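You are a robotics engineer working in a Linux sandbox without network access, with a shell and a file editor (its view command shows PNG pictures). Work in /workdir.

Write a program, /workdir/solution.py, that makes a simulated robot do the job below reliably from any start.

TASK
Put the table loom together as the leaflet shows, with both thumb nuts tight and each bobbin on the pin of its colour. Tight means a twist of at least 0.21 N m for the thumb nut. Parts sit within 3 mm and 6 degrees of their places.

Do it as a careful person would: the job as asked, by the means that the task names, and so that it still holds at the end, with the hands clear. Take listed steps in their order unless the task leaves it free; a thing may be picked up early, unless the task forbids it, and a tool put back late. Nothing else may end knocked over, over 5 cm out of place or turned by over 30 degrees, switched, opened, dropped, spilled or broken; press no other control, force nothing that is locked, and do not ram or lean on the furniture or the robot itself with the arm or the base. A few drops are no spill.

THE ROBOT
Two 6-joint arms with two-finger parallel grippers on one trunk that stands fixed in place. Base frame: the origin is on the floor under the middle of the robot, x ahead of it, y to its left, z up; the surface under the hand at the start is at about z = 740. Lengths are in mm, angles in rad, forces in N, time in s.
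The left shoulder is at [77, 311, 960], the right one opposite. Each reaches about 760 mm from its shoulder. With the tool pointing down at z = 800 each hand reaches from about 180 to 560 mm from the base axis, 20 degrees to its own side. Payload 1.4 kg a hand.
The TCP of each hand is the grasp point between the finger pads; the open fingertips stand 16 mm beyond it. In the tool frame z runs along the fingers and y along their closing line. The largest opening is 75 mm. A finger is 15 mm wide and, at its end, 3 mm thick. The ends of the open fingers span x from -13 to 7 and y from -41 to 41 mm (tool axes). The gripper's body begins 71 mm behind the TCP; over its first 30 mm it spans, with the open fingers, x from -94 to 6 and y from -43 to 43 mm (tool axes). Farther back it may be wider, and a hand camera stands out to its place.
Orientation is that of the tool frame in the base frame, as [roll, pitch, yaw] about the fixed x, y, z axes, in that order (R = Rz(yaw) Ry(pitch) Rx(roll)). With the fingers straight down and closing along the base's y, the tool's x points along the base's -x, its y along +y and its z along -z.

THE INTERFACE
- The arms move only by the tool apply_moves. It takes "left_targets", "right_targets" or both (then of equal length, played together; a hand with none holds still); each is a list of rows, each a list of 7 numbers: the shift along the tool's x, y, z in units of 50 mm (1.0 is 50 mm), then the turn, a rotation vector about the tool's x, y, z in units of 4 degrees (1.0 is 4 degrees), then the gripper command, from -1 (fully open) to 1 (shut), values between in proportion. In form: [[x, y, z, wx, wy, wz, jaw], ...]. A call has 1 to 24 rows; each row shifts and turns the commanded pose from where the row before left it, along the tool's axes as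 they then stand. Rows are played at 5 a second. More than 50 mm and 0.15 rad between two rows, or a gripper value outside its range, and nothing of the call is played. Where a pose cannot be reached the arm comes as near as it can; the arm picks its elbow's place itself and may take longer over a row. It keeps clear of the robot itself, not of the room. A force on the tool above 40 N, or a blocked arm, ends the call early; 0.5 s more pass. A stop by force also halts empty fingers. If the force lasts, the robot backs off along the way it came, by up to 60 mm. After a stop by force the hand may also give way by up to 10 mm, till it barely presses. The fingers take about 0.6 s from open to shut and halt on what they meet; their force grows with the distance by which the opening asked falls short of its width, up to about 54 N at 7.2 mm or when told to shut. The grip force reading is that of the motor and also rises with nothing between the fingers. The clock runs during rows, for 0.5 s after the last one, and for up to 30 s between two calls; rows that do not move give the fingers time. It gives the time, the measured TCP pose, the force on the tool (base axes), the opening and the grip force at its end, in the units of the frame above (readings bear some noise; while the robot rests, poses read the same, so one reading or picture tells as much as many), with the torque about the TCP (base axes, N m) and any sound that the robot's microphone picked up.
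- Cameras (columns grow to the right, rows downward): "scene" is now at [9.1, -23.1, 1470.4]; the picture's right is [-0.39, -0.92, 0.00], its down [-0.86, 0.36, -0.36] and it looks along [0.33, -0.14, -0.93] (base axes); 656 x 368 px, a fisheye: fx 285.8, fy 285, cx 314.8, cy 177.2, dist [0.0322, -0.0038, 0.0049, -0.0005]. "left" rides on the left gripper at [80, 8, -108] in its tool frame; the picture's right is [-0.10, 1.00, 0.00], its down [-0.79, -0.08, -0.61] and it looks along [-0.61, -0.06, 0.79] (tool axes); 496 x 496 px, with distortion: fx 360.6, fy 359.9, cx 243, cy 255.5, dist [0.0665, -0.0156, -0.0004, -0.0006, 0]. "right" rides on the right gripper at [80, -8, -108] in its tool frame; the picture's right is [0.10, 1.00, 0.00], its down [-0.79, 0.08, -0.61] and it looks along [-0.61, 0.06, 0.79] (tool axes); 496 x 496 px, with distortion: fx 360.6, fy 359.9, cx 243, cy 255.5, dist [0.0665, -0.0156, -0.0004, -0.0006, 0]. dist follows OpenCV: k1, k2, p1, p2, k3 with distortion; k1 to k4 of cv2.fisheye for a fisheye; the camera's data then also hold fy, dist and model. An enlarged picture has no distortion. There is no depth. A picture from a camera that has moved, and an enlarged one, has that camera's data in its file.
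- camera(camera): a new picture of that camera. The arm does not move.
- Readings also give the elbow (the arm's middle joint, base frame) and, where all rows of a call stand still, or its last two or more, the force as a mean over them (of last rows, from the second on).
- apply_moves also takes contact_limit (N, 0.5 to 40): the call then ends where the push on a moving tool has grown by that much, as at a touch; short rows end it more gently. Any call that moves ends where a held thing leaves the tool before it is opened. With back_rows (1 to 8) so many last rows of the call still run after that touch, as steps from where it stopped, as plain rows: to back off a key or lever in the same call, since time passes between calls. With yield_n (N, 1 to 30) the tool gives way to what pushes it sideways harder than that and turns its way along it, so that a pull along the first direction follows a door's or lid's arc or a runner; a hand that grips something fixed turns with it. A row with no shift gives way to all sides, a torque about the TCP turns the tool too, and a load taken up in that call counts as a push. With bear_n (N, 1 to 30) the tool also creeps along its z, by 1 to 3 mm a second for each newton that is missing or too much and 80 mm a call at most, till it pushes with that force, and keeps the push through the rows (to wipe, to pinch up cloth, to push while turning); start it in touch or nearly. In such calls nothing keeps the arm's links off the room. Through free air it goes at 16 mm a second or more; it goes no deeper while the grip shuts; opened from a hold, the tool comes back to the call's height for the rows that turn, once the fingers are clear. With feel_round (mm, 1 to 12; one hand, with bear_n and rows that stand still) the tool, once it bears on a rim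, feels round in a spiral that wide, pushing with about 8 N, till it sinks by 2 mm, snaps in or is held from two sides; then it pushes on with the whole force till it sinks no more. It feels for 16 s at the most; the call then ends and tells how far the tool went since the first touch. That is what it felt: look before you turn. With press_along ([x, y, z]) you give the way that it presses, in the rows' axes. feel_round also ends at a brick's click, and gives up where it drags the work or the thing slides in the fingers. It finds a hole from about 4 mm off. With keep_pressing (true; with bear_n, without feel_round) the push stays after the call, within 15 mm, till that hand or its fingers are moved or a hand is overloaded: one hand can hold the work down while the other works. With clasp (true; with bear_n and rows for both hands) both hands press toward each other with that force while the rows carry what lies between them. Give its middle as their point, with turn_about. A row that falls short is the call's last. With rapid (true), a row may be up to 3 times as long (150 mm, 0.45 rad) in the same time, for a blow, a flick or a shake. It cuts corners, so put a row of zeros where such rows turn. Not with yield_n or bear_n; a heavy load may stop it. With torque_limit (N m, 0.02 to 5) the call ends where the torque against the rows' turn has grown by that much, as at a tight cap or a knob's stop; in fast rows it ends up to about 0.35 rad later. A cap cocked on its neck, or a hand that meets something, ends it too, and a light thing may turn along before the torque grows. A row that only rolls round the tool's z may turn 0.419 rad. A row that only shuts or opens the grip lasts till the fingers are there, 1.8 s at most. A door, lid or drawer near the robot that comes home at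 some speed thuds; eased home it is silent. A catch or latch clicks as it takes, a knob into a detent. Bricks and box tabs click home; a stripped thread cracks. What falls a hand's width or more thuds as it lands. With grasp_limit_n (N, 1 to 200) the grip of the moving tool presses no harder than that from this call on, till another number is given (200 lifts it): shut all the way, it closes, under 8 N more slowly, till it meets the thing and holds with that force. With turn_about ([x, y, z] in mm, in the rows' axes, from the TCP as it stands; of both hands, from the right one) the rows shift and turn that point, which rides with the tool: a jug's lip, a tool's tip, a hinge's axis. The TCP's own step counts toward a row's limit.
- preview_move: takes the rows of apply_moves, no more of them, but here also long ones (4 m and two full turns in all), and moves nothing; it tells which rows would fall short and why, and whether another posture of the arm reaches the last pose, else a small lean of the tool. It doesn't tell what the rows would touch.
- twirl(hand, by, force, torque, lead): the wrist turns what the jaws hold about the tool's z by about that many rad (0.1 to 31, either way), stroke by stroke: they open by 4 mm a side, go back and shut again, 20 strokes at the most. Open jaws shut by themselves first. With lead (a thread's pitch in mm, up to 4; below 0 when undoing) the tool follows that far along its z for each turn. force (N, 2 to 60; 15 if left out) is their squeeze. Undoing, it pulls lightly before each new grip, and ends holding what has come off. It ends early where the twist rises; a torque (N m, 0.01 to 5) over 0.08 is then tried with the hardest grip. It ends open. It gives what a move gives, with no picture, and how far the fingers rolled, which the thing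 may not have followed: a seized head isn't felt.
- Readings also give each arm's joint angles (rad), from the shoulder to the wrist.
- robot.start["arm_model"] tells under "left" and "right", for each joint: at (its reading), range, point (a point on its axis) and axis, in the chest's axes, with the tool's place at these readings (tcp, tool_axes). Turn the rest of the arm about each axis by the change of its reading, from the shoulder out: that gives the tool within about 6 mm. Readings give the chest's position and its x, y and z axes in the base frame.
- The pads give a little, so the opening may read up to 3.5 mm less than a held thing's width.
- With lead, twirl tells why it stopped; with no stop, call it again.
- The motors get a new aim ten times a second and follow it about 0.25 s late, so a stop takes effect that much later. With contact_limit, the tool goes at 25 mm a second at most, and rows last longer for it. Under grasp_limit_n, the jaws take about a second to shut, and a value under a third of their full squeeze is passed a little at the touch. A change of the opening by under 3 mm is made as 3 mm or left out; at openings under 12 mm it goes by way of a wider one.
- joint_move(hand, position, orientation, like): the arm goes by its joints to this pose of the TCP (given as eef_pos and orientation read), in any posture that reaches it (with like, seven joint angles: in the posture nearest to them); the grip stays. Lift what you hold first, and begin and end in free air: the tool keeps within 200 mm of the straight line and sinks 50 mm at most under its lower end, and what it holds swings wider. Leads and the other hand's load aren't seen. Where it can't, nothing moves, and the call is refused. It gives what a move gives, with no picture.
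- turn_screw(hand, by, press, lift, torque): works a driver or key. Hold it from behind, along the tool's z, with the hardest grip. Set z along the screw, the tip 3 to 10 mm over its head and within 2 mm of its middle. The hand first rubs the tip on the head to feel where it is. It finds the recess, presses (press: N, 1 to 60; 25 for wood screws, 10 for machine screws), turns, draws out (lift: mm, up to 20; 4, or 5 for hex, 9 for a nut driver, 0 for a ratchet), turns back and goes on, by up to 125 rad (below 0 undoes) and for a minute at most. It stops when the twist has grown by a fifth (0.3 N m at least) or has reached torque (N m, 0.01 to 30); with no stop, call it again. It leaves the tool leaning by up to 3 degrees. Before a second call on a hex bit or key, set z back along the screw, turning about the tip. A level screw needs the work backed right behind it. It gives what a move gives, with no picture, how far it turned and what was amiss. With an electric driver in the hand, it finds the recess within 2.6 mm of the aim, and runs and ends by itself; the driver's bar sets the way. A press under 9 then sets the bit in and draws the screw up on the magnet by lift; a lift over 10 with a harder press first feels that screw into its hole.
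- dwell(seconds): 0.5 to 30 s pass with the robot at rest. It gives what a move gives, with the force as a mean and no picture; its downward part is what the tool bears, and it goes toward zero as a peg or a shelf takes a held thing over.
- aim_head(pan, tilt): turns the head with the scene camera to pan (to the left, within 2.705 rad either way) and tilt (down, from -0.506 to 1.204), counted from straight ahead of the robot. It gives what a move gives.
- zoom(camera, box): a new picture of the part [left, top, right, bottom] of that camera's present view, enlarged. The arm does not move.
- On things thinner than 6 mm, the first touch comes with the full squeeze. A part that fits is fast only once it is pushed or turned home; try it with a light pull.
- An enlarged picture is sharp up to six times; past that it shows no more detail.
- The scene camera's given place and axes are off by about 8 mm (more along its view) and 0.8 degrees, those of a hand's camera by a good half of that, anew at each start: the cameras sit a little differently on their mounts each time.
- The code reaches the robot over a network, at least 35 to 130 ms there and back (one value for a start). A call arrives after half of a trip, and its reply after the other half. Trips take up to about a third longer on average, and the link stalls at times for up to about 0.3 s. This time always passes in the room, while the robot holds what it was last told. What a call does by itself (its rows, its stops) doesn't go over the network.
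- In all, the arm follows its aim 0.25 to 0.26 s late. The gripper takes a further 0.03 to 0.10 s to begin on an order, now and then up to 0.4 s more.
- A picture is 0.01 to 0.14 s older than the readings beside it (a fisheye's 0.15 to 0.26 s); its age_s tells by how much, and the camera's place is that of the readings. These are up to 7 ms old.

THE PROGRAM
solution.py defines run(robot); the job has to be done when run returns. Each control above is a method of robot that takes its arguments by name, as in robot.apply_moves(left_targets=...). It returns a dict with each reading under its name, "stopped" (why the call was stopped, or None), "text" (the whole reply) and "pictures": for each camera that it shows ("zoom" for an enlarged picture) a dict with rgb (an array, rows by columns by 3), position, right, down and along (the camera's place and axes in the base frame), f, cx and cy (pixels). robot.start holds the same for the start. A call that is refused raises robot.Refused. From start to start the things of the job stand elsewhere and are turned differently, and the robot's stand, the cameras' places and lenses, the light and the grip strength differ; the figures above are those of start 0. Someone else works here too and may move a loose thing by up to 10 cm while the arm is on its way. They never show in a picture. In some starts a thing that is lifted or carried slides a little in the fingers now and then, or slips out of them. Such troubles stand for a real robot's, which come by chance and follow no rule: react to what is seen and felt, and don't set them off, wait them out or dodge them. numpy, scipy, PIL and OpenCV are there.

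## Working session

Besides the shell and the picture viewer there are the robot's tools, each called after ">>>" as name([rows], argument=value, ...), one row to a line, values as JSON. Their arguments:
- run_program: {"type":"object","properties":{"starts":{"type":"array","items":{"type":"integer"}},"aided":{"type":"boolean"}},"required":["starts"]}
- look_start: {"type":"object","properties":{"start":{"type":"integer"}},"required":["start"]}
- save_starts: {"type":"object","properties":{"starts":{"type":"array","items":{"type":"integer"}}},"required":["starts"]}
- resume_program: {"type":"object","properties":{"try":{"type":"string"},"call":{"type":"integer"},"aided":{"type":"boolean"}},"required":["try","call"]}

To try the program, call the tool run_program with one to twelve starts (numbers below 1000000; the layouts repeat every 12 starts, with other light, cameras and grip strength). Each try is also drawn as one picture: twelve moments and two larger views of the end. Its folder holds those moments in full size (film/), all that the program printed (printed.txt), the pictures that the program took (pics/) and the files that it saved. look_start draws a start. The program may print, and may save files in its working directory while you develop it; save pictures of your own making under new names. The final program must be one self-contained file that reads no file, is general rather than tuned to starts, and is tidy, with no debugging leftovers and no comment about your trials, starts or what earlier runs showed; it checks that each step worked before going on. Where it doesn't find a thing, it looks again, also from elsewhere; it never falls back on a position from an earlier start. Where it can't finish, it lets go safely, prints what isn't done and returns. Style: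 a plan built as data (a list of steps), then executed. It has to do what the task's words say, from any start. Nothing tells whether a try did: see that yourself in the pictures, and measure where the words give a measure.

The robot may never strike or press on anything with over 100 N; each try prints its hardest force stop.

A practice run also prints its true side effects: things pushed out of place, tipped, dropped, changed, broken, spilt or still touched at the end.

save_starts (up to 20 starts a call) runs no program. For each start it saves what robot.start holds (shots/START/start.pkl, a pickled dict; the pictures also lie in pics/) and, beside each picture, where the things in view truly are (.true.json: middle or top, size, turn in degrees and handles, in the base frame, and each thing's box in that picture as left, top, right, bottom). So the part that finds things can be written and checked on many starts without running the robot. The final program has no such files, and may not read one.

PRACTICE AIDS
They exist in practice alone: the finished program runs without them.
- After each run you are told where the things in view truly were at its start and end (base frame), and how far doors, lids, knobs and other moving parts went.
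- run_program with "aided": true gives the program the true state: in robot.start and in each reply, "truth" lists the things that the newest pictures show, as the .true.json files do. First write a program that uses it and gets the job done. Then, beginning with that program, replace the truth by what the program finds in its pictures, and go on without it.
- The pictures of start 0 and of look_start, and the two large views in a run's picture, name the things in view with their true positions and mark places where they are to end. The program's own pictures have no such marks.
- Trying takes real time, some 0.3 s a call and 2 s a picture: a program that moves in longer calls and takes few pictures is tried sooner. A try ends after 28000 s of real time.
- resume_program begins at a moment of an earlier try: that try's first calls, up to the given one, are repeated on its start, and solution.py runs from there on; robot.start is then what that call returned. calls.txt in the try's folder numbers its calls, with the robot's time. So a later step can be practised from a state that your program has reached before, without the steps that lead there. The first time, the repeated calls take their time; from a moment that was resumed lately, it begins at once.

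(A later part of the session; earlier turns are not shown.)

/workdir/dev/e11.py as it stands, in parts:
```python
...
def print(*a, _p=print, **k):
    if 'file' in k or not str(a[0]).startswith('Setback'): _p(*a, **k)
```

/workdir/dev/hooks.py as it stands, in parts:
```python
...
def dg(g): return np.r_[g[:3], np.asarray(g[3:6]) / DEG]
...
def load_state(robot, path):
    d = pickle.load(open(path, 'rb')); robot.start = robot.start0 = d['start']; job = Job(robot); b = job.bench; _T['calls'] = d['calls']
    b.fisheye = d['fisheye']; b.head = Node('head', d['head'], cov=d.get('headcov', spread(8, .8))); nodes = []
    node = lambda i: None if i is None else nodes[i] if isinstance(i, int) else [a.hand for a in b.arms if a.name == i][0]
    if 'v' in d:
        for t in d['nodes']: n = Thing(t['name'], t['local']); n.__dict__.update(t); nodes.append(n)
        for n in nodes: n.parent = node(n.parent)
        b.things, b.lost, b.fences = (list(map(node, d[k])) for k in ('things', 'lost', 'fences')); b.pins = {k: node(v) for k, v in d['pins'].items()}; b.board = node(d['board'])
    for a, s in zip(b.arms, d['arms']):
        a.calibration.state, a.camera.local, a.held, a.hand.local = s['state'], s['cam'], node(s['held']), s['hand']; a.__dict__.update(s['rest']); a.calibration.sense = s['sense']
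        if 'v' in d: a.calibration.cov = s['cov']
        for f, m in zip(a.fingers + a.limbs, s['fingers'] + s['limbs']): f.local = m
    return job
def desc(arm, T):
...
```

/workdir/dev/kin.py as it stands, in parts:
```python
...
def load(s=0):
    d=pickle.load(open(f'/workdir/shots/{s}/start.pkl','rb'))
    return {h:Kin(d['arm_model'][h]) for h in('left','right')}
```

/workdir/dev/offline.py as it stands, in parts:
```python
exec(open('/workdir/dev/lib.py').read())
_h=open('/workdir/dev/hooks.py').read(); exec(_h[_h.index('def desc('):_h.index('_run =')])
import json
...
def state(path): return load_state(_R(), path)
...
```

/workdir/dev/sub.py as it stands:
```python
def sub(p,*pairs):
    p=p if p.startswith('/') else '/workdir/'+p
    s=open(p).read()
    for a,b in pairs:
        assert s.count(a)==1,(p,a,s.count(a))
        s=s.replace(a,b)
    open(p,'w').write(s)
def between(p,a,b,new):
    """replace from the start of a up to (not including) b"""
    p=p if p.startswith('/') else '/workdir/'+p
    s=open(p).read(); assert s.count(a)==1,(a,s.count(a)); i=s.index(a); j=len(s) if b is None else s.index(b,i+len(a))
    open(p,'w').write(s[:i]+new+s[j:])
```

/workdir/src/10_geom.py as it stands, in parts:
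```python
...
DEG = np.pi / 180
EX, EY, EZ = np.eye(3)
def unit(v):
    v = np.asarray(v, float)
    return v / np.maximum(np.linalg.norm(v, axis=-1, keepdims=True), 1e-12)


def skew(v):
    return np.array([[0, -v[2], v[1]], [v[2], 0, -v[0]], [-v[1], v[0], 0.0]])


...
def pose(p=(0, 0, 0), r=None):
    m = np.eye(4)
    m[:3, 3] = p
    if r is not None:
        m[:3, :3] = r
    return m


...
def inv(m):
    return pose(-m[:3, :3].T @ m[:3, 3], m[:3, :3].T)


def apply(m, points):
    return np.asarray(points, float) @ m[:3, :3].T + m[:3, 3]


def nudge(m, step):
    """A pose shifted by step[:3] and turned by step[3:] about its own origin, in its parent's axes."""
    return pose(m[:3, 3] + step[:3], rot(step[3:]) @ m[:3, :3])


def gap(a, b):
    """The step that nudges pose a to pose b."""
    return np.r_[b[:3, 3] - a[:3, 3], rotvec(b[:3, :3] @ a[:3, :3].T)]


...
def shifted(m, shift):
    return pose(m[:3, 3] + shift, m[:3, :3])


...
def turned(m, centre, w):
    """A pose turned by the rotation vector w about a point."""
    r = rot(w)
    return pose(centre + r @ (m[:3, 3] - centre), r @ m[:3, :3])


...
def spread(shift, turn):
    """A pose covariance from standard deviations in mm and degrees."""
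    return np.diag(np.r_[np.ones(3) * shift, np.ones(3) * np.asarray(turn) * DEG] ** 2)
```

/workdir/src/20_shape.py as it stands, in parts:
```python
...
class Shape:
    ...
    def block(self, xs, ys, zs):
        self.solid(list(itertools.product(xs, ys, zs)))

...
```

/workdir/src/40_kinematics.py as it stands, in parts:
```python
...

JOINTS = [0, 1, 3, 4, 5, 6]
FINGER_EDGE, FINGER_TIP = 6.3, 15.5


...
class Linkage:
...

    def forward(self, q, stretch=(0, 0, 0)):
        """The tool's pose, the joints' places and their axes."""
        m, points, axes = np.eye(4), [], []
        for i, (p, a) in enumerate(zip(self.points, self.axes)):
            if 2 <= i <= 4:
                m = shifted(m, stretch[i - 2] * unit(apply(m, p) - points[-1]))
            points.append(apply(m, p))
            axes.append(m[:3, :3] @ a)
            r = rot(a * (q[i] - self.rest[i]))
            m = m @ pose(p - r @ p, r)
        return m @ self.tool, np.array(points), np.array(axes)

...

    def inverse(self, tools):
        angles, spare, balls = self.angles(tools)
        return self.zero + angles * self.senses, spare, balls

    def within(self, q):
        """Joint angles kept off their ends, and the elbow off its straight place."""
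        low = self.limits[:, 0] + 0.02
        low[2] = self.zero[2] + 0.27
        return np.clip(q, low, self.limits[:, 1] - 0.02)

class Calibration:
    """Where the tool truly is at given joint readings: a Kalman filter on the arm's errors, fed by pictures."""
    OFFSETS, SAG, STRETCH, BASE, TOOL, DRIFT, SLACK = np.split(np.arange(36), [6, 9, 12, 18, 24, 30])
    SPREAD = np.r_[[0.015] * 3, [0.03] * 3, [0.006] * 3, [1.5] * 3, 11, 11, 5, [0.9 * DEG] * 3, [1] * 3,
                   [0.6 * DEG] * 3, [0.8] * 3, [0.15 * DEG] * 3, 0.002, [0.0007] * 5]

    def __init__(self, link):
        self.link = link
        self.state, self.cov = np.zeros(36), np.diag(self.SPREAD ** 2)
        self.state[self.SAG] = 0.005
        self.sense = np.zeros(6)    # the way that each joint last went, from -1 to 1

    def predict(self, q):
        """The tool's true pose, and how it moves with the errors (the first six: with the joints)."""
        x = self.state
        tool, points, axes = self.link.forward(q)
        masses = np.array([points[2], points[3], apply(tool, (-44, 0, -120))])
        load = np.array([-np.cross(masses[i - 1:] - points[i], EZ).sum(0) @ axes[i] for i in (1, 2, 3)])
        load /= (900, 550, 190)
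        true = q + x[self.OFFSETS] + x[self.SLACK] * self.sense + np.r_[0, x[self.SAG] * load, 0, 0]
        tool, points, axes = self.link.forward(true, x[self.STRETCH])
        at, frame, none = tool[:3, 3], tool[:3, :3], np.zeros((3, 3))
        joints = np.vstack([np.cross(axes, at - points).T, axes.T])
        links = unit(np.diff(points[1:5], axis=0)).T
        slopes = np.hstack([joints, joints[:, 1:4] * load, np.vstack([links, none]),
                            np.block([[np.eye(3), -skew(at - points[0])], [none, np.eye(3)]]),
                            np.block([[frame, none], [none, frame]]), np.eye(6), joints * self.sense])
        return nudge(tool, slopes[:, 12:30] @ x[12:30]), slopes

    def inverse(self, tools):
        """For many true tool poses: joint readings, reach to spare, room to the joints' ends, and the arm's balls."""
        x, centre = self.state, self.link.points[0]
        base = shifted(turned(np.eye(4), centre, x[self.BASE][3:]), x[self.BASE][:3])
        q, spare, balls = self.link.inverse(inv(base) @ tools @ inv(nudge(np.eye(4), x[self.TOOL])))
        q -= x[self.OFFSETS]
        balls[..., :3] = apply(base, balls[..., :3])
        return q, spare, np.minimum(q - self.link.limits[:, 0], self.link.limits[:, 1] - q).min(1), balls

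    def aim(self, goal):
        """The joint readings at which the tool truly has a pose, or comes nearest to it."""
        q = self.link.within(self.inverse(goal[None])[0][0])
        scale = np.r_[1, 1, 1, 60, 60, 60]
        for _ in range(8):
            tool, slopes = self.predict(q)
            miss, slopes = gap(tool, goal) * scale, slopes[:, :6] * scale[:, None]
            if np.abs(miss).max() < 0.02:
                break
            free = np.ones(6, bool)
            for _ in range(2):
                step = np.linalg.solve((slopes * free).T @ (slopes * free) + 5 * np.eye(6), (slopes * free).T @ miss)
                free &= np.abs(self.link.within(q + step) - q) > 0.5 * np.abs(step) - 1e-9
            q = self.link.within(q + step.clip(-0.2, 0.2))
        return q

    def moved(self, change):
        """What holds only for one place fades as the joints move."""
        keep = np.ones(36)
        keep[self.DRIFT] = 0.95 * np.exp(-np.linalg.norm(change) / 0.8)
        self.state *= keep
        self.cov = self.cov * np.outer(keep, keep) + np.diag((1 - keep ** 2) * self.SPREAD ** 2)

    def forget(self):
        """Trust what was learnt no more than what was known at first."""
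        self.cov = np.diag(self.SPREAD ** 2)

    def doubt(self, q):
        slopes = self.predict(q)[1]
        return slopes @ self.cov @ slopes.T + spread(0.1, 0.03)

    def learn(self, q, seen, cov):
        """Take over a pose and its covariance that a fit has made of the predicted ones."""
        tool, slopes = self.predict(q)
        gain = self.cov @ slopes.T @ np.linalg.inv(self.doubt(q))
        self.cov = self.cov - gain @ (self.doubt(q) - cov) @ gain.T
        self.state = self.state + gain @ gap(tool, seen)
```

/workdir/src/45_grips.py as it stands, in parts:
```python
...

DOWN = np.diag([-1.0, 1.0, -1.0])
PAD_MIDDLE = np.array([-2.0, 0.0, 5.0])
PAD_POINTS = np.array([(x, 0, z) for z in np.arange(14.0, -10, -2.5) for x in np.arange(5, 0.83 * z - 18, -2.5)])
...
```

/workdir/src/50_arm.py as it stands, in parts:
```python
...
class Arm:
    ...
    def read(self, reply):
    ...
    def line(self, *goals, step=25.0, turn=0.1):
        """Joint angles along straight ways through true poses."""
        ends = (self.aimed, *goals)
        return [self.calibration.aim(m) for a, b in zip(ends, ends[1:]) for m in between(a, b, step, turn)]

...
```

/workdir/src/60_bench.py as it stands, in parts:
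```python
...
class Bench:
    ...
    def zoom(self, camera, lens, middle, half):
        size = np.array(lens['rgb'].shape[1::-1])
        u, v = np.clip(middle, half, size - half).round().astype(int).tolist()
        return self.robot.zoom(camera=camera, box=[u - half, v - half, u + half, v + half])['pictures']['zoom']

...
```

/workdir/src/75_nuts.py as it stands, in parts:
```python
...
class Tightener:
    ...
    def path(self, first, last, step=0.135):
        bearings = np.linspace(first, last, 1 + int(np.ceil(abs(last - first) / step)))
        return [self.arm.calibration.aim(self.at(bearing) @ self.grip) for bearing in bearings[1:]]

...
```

```bash
cd /workdir && cat > /tmp/t7.py <<'E'
exec(open('/workdir/dev/offline.py').read())
np.set_printoptions(precision=1,linewidth=250)
out=[]
for k in (28,32,24,33):
    run=f'026_start{k}'
    job=state(sorted(glob.glob(f'/workdir/runs/{run}/state_*.pkl'))[0]); b=job.bench
    data=pickle.load(open(f'/tmp/cal{k}.pkl','rb'))
    for arm in b.arms:
        ds=[d for d in data if d['arm']==arm.name and d['support'][0]>0.7 and d['support'][1]>150]
        C=Calibration(arm.link); SP=C.SPREAD.copy(); SP[C.STRETCH]=1e-3; SP[C.OFFSETS[3:]]=0.05; SP[C.TOOL]=np.r_[[.5]*3,[.25*DEG]*3]; SP[C.BASE[3:]]=np.array([.3,.9,.3])*DEG
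        for it in range(5):
            H=np.linalg.inv(np.diag(SP**2)); x0=np.zeros(36); x0[C.SAG]=0.005; g=H@(x0-C.state); res=[]
            for d in ds:
                C.sense=d['sense']; p,S=C.predict(d['q']); S=S.copy(); S[:,C.DRIFT]=0
                r=gap(p,d['true']); W=np.linalg.inv(d['cov']+spread(0.7,0.12)); m=r@W@r; w=1 if it==0 else 1/(1+m/20)
                H=H+w*S.T@W@S; g=g+w*S.T@W@r; res.append(dg(r))
            C.state=C.state+np.linalg.solve(H,g)
        C.sense=np.zeros(6)
        q0=np.array(b.robot.start[arm.name+'_joint angles'])[JOINTS]
        print(k,arm.name,'off',(C.state[C.OFFSETS]*1e3).round(),'sag',(C.state[C.SAG]*1e3).round(),'base',dg(C.state[C.BASE]).round(1),'err at start',dg(gap(arm.link.forward(q0)[0],C.predict(q0)[0])),q0.round(2))
        out.append((arm,C))
# which reference pose has the least error over all arms
from scipy.optimize import least_squares
def res(q):
    return np.concatenate([gap(a.link.forward(q*np.where(a.side>0,1,[-1,1,1,1,-1,-1]))[0],C.predict(q*np.where(a.side>0,1,[-1,1,1,1,-1,-1]))[0])[:3] for a,C in out])
s=least_squares(res,np.array([-.5,.1,1.8,1.2,0,-.5])); print(s.x.round(2).tolist(), s.fun.reshape(-1,3), out[0][0].link.forward(s.x)[0].round(2))
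print(data[0].keys(), out[0][0].link.rest, out[0][0].link.limits.T.round(2).tolist())
E
python3 /tmp/t7.py
```

```text
28 left off [ -1.   5.   4. -16.   1. -18.] sag [ 7.  5. 10.] base [-1.4 -0.6  1.1  0.1 -0.9  0. ] err at start [-0.1  1.3  0.6  0.3 -1.  -1. ] [-0.5  0.1  1.8  1.2  1.6 -0.5]
28 right off [ -3.   3.  -1.  98. -11.  64.] sag [8. 4. 8.] base [21.8 -3.9 -5.5 -0.2 -0.7 -0. ] err at start [ 3.6 15.2 -0.8  4.2  3.6 -3.8] [-0.7  0.1  1.6  1.4  1.6 -0.7]
32 left off [ 4.  0. -1. -3. 25. 46.] sag [ 8.  4. 12.] base [ 0.2 -0.  -0.7  0.1 -0.6 -0. ] err at start [-1.3  0.7  1.   1.   0.   2.4] [-0.6  0.1  1.6  1.4  1.6 -0.6]
32 right off [  1.   9.  -3.  71. -22.  75.] sag [ 6.  4. 12.] base [16.3 -6.3 -4.6  0.  -1.   0. ] err at start [ 4.1  9.6 -1.7  3.8  2.3 -4.3] [-0.6  0.1  1.6  1.4  1.6 -0.6]
24 left off [  0.  -2.   7. -42.   3.  18.] sag [ 9.  5. 13.] base [-6.9  0.7  1.   0.  -0.7 -0. ] err at start [-1.2  4.4 -0.3  1.3 -2.3  1.1] [-0.6  0.1  1.7  1.3  1.6 -0.6]
24 right off [ -8.  18.   4.  13. -33. -27.] sag [ 2.  4. 13.] base [ 5.  -0.9  0.3 -0.  -1.3 -0.1] err at start [ 1.7  3.6  0.1  3.  -0.7  1. ] [-0.6  0.1  1.8  1.2  1.6 -0.6]
33 left off [ -5.  -1.   1.  -8. -19.   9.] sag [8. 6. 7.] base [-1.3 -0.2 -0.4  0.1 -0.5  0. ] err at start [-1.1 -1.9 -0.6 -0.6 -0.1  0.9] [0.3 0.3 1.5 1.3 1.6 0.3]
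33 right off [ -4.   4.  -7.  32. -12.  17.] sag [ 8.  1. 14.] base [ 5.6 -1.4 -4.5  0.1 -0.9 -0. ] err at start [ 0.5  2.8 -0.2  1.5  0.2 -1.2] [-0.5  0.1  1.8  1.2  1.6 -0.5]
[0.03, 3.1, -2.19, 1.9, -0.83, 0.27] [[ 0.1 -1.  -0.5]
 [ 2.  -0.8 -3.1]
 [ 1.4 -2.2 -1.7]
 [ 1.   0.1  0.3]
 [-5.8  0.8 -1.4]
 [ 2.3 -0.3  3.9]
 [-0.   3.3  1.2]
 [ 0.6  0.2  0.5]] [[ -1.   -0.1  -0.3 185.5]
 [  0.2  -0.7  -0.7 192.4]
 [ -0.1  -0.7   0.7 933.9]
 [  0.    0.    0.    1. ]]
dict_keys(['arm', 'tag', 'call', 'q', 'reading', 'command', 'aim', 'sense', 'width', 'force', 'torque', 'true', 'cov', 'support']) [-0.5  0.1  1.8  1.2  1.6 -0.5] [[-2.58, -1.54, 0.03, -1.54, 0.03, -2.06], [3.02, 2.06, 3.05, 1.54, 3.11, 2.06]]
```

```bash
cd /workdir && cat >> /tmp/t7.py <<'E'
print()
for x,z in ((330,950),(400,900),(450,850),(500,850)):
    E=[]
    for a,C in out:
        q=a.link.inverse(pose((x,a.link.points[0][1],z),DOWN)[None])[0][0]
        p,S=C.predict(q)
        E.append(np.r_[gap(a.link.forward(q)[0],p)[:3], (S[:,C.OFFSETS]@C.state[C.OFFSETS])[:3]+C.state[C.BASE][:3]])
    E=np.array(E); print(x,z,q.round(2).tolist()); print(E.T)
E
python3 /tmp/t7.py | tail -30
```

```text
dict_keys(['arm', 'tag', 'call', 'q', 'reading', 'command', 'aim', 'sense', 'width', 'force', 'torque', 'true', 'cov', 'support']) [-0.5  0.1  1.8  1.2  1.6 -0.5] [[-2.58, -1.54, 0.03, -1.54, 0.03, -2.06], [3.02, 2.06, 3.05, 1.54, 3.11, 2.06]]

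330 950 [-0.0, 0.17, 1.77, 1.21, 1.57, -0.0]
[[ 0.3 -2.1  0.3 -0.7  0.1 -0.7 -0.8 -0.2]
 [ 0.7  0.3  0.9  0.9  0.6  0.9 -2.   0.2]
 [ 0.8  0.8  0.7  0.5 -0.1  2.4 -0.3  0.8]
 [ 1.3 -0.6  1.2  0.6  1.4  0.4  0.4 -0.1]
 [ 0.7  0.2  1.   0.8  0.2  1.3 -2.2  0.3]
 [-1.7  1.1 -0.7 -1.2 -1.5 -4.1 -0.8 -2.2]]
400 900 [-0.0, 0.46, 1.57, 1.11, 1.57, -0.0]
[[ 0.3 -1.9  0.4 -0.5  0.1 -0.7 -0.9  0.2]
 [ 0.8 -0.1  0.7  1.   0.5  0.2 -1.5 -0.1]
 [ 0.7  0.6  0.4  0.4 -0.1  2.6 -0.5  0.6]
 [ 0.9 -0.7  1.2  0.2  1.4 -0.6  0.4 -0.1]
 [ 0.8 -0.   0.7  0.8  0.2  0.7 -1.9  0. ]
 [-2.   1.  -0.7 -1.8 -1.3 -5.3 -0.7 -2.4]]
450 850 [-0.0, 0.71, 1.39, 1.05, 1.57, 0.0]
[[ 0.3 -1.9  0.4 -0.4  0.1 -0.7 -0.9  0.3]
 [ 1.  -0.5  0.5  1.   0.5 -0.3 -1.1 -0.2]
 [ 0.5  0.3  0.1  0.3 -0.2  2.7 -0.8  0.3]
 [ 0.6 -0.8  1.2 -0.2  1.4 -1.6  0.4 -0.2]
 [ 0.8 -0.1  0.5  0.9  0.2  0.3 -1.6 -0.2]
 [-2.2  0.9 -0.7 -2.3 -1.2 -6.2 -0.7 -2.6]]
500 850 [-0.0, 0.94, 0.97, 1.23, 1.57, 0.0]
[[ 0.5 -2.   0.4 -0.5  0.4 -0.4 -0.8 -0.1]
 [ 1.1 -0.6  0.3  1.1  0.5 -0.7 -0.7 -0.5]
 [ 0.  -0.1 -0.3 -0.  -0.7  2.7 -1.4 -0. ]
 [ 0.8 -0.8  1.2 -0.3  1.7 -1.4  0.5 -0.5]
 [ 0.9 -0.3  0.3  0.9  0.1 -0.1 -1.3 -0.4]
 [-2.5  0.8 -0.7 -2.7 -1.1 -7.1 -0.6 -2.7]]
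```

```bash
cd /workdir && cp -r src /tmp/src_before_cal && python3 - <<'E'
import sys; sys.path.insert(0,'dev')
from sub import sub, between
p='src/40_kinematics.py'
sub(p,('''    def forward(self, q, stretch=(0, 0, 0)):
        """The tool's pose, the joints' places and their axes."""
        m, points, axes = np.eye(4), [], []
        for i, (p, a) in enumerate(zip(self.points, self.axes)):
            if 2 <= i <= 4:
                m = shifted(m, stretch[i - 2] * unit(apply(m, p) - points[-1]))
''','''    def forward(self, q):
        """The tool's pose, the joints' places and their axes."""
        m, points, axes = np.eye(4), [], []
        for i, (p, a) in enumerate(zip(self.points, self.axes)):
'''),
('''    def inverse(self, tools):
        angles, spare, balls = self.angles(tools)
        return self.zero + angles * self.senses, spare, balls
''','''    def inverse(self, tools):
        angles, spare, balls = self.angles(tools)
        return self.zero + angles * self.senses, spare, balls

    def room(self, q):
        """How far the joints are from their ends."""
        return np.minimum(q - self.limits[:, 0], self.limits[:, 1] - q).min(-1)
'''))
s=open(p).read(); i=s.index('class Calibration:'); j=s.index('    def aim(self, goal):')
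s=s[:i]+'''class Calibration:
    """Where the tool truly is at given joint readings: a Kalman filter on the arm's errors, fed by pictures."""
    OFFSETS, SAG, BASE, TOOL, DRIFT, SLACK = np.split(np.arange(33), [6, 9, 15, 21, 27])
    USUAL = np.r_[[0] * 6, 0.0075, 0.004, 0.011, 0, 0, 0, 0, -0.8 * DEG, 0, [0] * 12, -0.002, [0] * 5]
    SPREAD = np.r_[[0.007] * 3, 0.05, 0.03, 0.05, [0.003] * 3, [30] * 3, 0.25 * DEG, 0.4 * DEG, 0.25 * DEG, [0.6] * 3,
                   [0.3 * DEG] * 3, [0.8] * 3, [0.15 * DEG] * 3, 0.0015, [0.0007] * 5]

    def __init__(self, link):
        self.link = link
        self.state, self.cov = self.USUAL.copy(), np.diag(self.SPREAD ** 2)
        self.sense = np.zeros(6)    # the way that each joint last went, from -1 to 1
        # The readings are nearly right with the arm straight ahead and the fingers down.
        ahead = pose((400, link.points[0][1], 900), DOWN)
        tool, slopes = self.predict(link.inverse(ahead[None])[0][0])
        gain = self.cov @ slopes[:3].T @ np.linalg.inv(slopes[:3] @ self.cov @ slopes[:3].T + 4 * np.eye(3))
        self.state += gain @ gap(tool, ahead)[:3]
        self.cov = self.first_cov = self.cov - gain @ slopes[:3] @ self.cov

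    def predict(self, q):
        """The tool's true pose, and how it moves with the errors (the first six: with the joints)."""
        x = self.state
        tool, points, axes = self.link.forward(q)
        masses = np.array([points[2], points[3], apply(tool, (-44, 0, -120))])
        load = np.array([-np.cross(masses[i - 1:] - points[i], EZ).sum(0) @ axes[i] for i in (1, 2, 3)])
        load /= (900, 550, 190)
        true = q + x[self.OFFSETS] + x[self.SLACK] * self.sense + np.r_[0, x[self.SAG] * load, 0, 0]
        tool, points, axes = self.link.forward(true)
        at, frame, none = tool[:3, 3], tool[:3, :3], np.zeros((3, 3))
        joints = np.vstack([np.cross(axes, at - points).T, axes.T])
        shifts = np.hstack([np.block([[np.eye(3), -skew(at - points[0])], [none, np.eye(3)]]),
                            np.block([[frame, none], [none, frame]]), np.eye(6)])
        return (nudge(tool, shifts @ x[np.r_[self.BASE, self.TOOL, self.DRIFT]]),
                np.hstack([joints, joints[:, 1:4] * load, shifts, joints * self.sense]))

    def inverse(self, tools):
        """For many true tool poses: joint readings, reach to spare, room to the joints' ends, and the arm's balls.

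        Reach and room have to suffice both for the arm as it is and for the arm as it is read.
        """
        x, link = self.state, self.link
        true, spare, balls = link.inverse(tools)
        base = shifted(turned(np.eye(4), link.points[0], x[self.BASE][3:]), x[self.BASE][:3])
        q = link.inverse(inv(base) @ tools @ inv(nudge(np.eye(4), x[self.TOOL])))[0] - x[self.OFFSETS]
        return q, np.minimum(spare, link.spare(q)), np.minimum(link.room(true), link.room(q)), balls

'''+s[j:]
s=s.replace("keep = np.ones(36)","keep = np.ones(len(self.state))").replace("self.cov = np.diag(self.SPREAD ** 2)\n\n    def doubt","self.cov = self.first_cov\n\n    def doubt")
s=s.replace('''    def room(self, q):''','''    def spare(self, q):
        """How much farther the arm could reach."""
        upper, fore, _ = self.lengths
        return upper + fore - np.sqrt(upper ** 2 + fore ** 2 + 2 * upper * fore * np.cos(q[..., 2] - self.zero[2]))

    def room(self, q):''')
s=s.replace("JOINTS = [0, 1, 3, 4, 5, 6]\n","JOINTS = [0, 1, 3, 4, 5, 6]\nDOWN = np.diag([-1.0, 1.0, -1.0])\n")
open(p,'w').write(s)
sub('src/45_grips.py',("DOWN = np.diag([-1.0, 1.0, -1.0])\n",""))
sub('dev/hooks.py',("        if 'v' in d: a.calibration.cov = s['cov']\n","        if 'v' in d: a.calibration.cov = s['cov']\n        if len(s['state']) == 36: a.calibration.state = np.delete(s['state'], [9, 10, 11]); a.calibration.cov = np.delete(np.delete(s['cov'], [9, 10, 11], 0), [9, 10, 11], 1) if 'v' in d else a.calibration.first_cov\n"))
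E
cat > /tmp/t8.py <<'E'
exec(open('/workdir/dev/offline.py').read())
np.set_printoptions(precision=1,linewidth=250)
for k in (28,32,24,33):
    run=f'026_start{k}'
    job=state(sorted(glob.glob(f'/workdir/runs/{run}/state_*.pkl'))[0]); b=job.bench
    data=pickle.load(open(f'/tmp/cal{k}.pkl','rb'))
    for arm in b.arms:
        ds=[d for d in data if d['arm']==arm.name and d['support'][0]>0.7 and d['support'][1]>150 and d['tag']=='pose']
        C=Calibration(arm.link); line=[]
        def errs():
            r=[];sd=[]
            for d in ds:
                C.sense=d['sense']; r.append(dg(gap(C.predict(d['q'])[0],d['true']))); sd.append(np.sqrt(np.trace(C.doubt(d['q'])[:3,:3])))
            r=np.array(r); n=np.linalg.norm(r[:,:3],axis=1); return n,np.array(sd)
        left=list(range(len(ds)))
        for n in range(8):
            e,sd=errs(); line.append(f'{np.sqrt((e**2).mean()):.1f}/{e.max():.1f}({sd.mean():.1f})')
            i=left[int(np.argmax(sd[left]))] if n else int(np.argmin([np.abs(d['q']-arm.q).max() for d in ds])); left.remove(i); d=ds[i]
            C.sense=d['sense']; P=C.doubt(d['q']); p=C.predict(d['q'])[0]; R=d['cov']+spread(.2,.03); K=P@np.linalg.inv(P+R)
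            C.learn(d['q'],nudge(p,K@gap(p,d['true'])),P-K@P); C.moved(np.ones(6)*3)
        print(k,arm.name,len(ds),' '.join(line),(C.state[:6]*1e3).round(),C.state[C.BASE][:3])
E
python3 /tmp/t8.py
```

```text
28 left 20 2.8/4.5(11.9) 1.6/3.0(3.8) 1.5/3.3(2.8) 1.4/3.2(2.2) 1.2/2.6(2.0) 1.1/2.4(1.9) 1.0/2.2(1.8) 1.0/2.1(1.8) [ -1.   3.   1. -13.  -0. -18.] [-2.  -0.7  0.8]
28 right 20 19.4/29.2(11.4) 2.8/5.7(3.8) 2.0/4.9(2.7) 1.6/4.8(2.2) 1.8/2.6(2.0) 1.6/2.6(1.9) 1.6/2.7(1.8) 1.5/2.9(1.8) [ -1.  -0.  -1.  99. -10.  61.] [21.8 -4.4 -5.6]
32 left 20 3.8/5.9(12.0) 2.7/4.8(4.5) 1.7/2.8(2.7) 1.2/2.2(2.2) 1.1/2.3(2.0) 1.1/2.2(1.9) 1.1/2.2(1.8) 1.0/2.0(1.8) [ 4.  1.  0. -5. 25. 45.] [ 0.1  0.5 -0.7]
32 right 20 15.3/22.1(11.4) 2.6/6.2(4.0) 2.2/4.6(2.7) 1.6/4.3(2.2) 1.5/4.7(2.0) 1.5/5.1(1.9) 1.6/3.2(1.8) 1.4/3.5(1.7) [  2.   5.  -2.  73. -21.  75.] [16.3 -6.6 -4.7]
24 left 20 7.4/11.9(12.2) 2.0/4.6(4.1) 2.0/3.6(2.7) 2.0/3.4(2.2) 1.5/3.8(2.0) 1.3/3.9(1.9) 1.3/3.9(1.8) 1.3/3.8(1.8) [  0.   0.   6. -42.   2.  19.] [-7.4  0.9  1.5]
24 right 20 4.9/8.3(11.5) 3.0/4.6(4.2) 2.6/4.4(2.7) 2.5/4.3(2.1) 2.1/4.1(2.0) 2.0/4.1(1.9) 1.7/3.2(1.8) 1.5/3.0(1.7) [ -6.  13.   4.  15. -32. -27.] [ 5.2 -1.4 -0. ]Traceback (most recent call last):
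  File "/tmp/t8.py", line 18, in <module>
    i=left[int(np.argmax(sd[left]))] if n else int(np.argmin([np.abs(d['q']-arm.q).max() for d in ds])); left.remove(i); d=ds[i]
               ~~~~~~~~~^^^^^^^^^^
    return _wrapfunc(a, 'argmax', axis=axis, out=out, **kwds)
    return bound(*args, **kwds)
ValueError: attempt to get argmax of an empty sequence
```

```bash
cd /workdir && cat dev/e13.py dev/sub.py; python3 - <<'E'
import json,glob
f=sorted(glob.glob('/workdir/runs/025_start29/pics/*zoom.json'))
for i in (0,3,12,40): d=json.load(open(f[i])); print(f[i],{k:d[k] for k in d if k in('f','cx','cy','width','height','size','box')})
E
grep -c . runs/025_start29/trace.txt; grep STEP runs/025_start29/trace.txt; tail -1 runs/025_start29/trace.txt; df -h /workdir | tail -1
```

```text
def experiment(R):
    job = Job(R); b = job.bench; B = job.builder
    b.raise_head()
    for arm in b.arms: b.find_mount(arm)
    job.look_round(); save_state(job); data = []
    for pan, tilt in ((0, .95), (.4, .55), (-.4, .55), (-.45, 1.15), (.45, 1.15), (0, .95)):
        r = R.aim_head(pan=pan, tilt=tilt); log(r['text'][-300:].replace('\n', ' | '), list(r['pictures']))
        b.fisheye = R.camera(camera='scene')['pictures']['scene']
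        p = b.panorama(); log(pan, tilt, p.size, camera_pose(b.fisheye)[:3, 3])
        data.append(dict(rgb=cv2.imencode('.png', p.rgb)[1], f=p.f, cx=p.centre[0], cy=p.centre[1], nominal=camera_pose(b.fisheye), truth=R.last.get('truth')))
    pickle.dump(data, open('head.pkl', 'wb'))
def sub(p,*pairs):
    p=p if p.startswith('/') else '/workdir/'+p
    s=open(p).read()
    for a,b in pairs:
        assert s.count(a)==1,(p,a,s.count(a))
        s=s.replace(a,b)
    open(p,'w').write(s)
def between(p,a,b,new):
    """replace from the start of a up to (not including) b"""
    p=p if p.startswith('/') else '/workdir/'+p
    s=open(p).read(); assert s.count(a)==1,(a,s.count(a)); i=s.index(a); j=len(s) if b is None else s.index(b,i+len(a))
    open(p,'w').write(s[:i]+new+s[j:])
/workdir/runs/025_start29/pics/003_zoom.json {'f': 369.9, 'cx': 242.8, 'cy': 254.7}
/workdir/runs/025_start29/pics/009_zoom.json {'f': 1518.4, 'cx': 48.0, 'cy': 410.3}
/workdir/runs/025_start29/pics/022_zoom.json {'f': 369.9, 'cx': 242.8, 'cy': 254.7}
/workdir/runs/025_start29/pics/078_zoom.json {'f': 990.1, 'cx': 12.5, 'cy': 409.3}
571
[ 16  125s] STEP fit the right side
[ 50  288s] STEP fit the left side
[ 88  423s] STEP fit the heddle
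[122  532s] STEP fit the warp roller
[157  640s] STEP fit the kilim roller
[192  733s] STEP fit the right rail
[225  830s] STEP fit the left rail
[261  926s] STEP fit the right nut
[300 1044s] STEP tighten the right nut
[422 1684s] STEP fit the left nut
[455 1752s] STEP tighten the left nut
[549 2286s] STEP fit the yellow bobbin
[584 2374s] STEP fit the blue bobbin
[617 2460s] STEP fit the red bobbin
[650 2557s] STEP fit the comb
[688 2673s] end; robot time 2462 cpu 166 clock None
/dev/vda        252G  5.0G   77G   7% /
```

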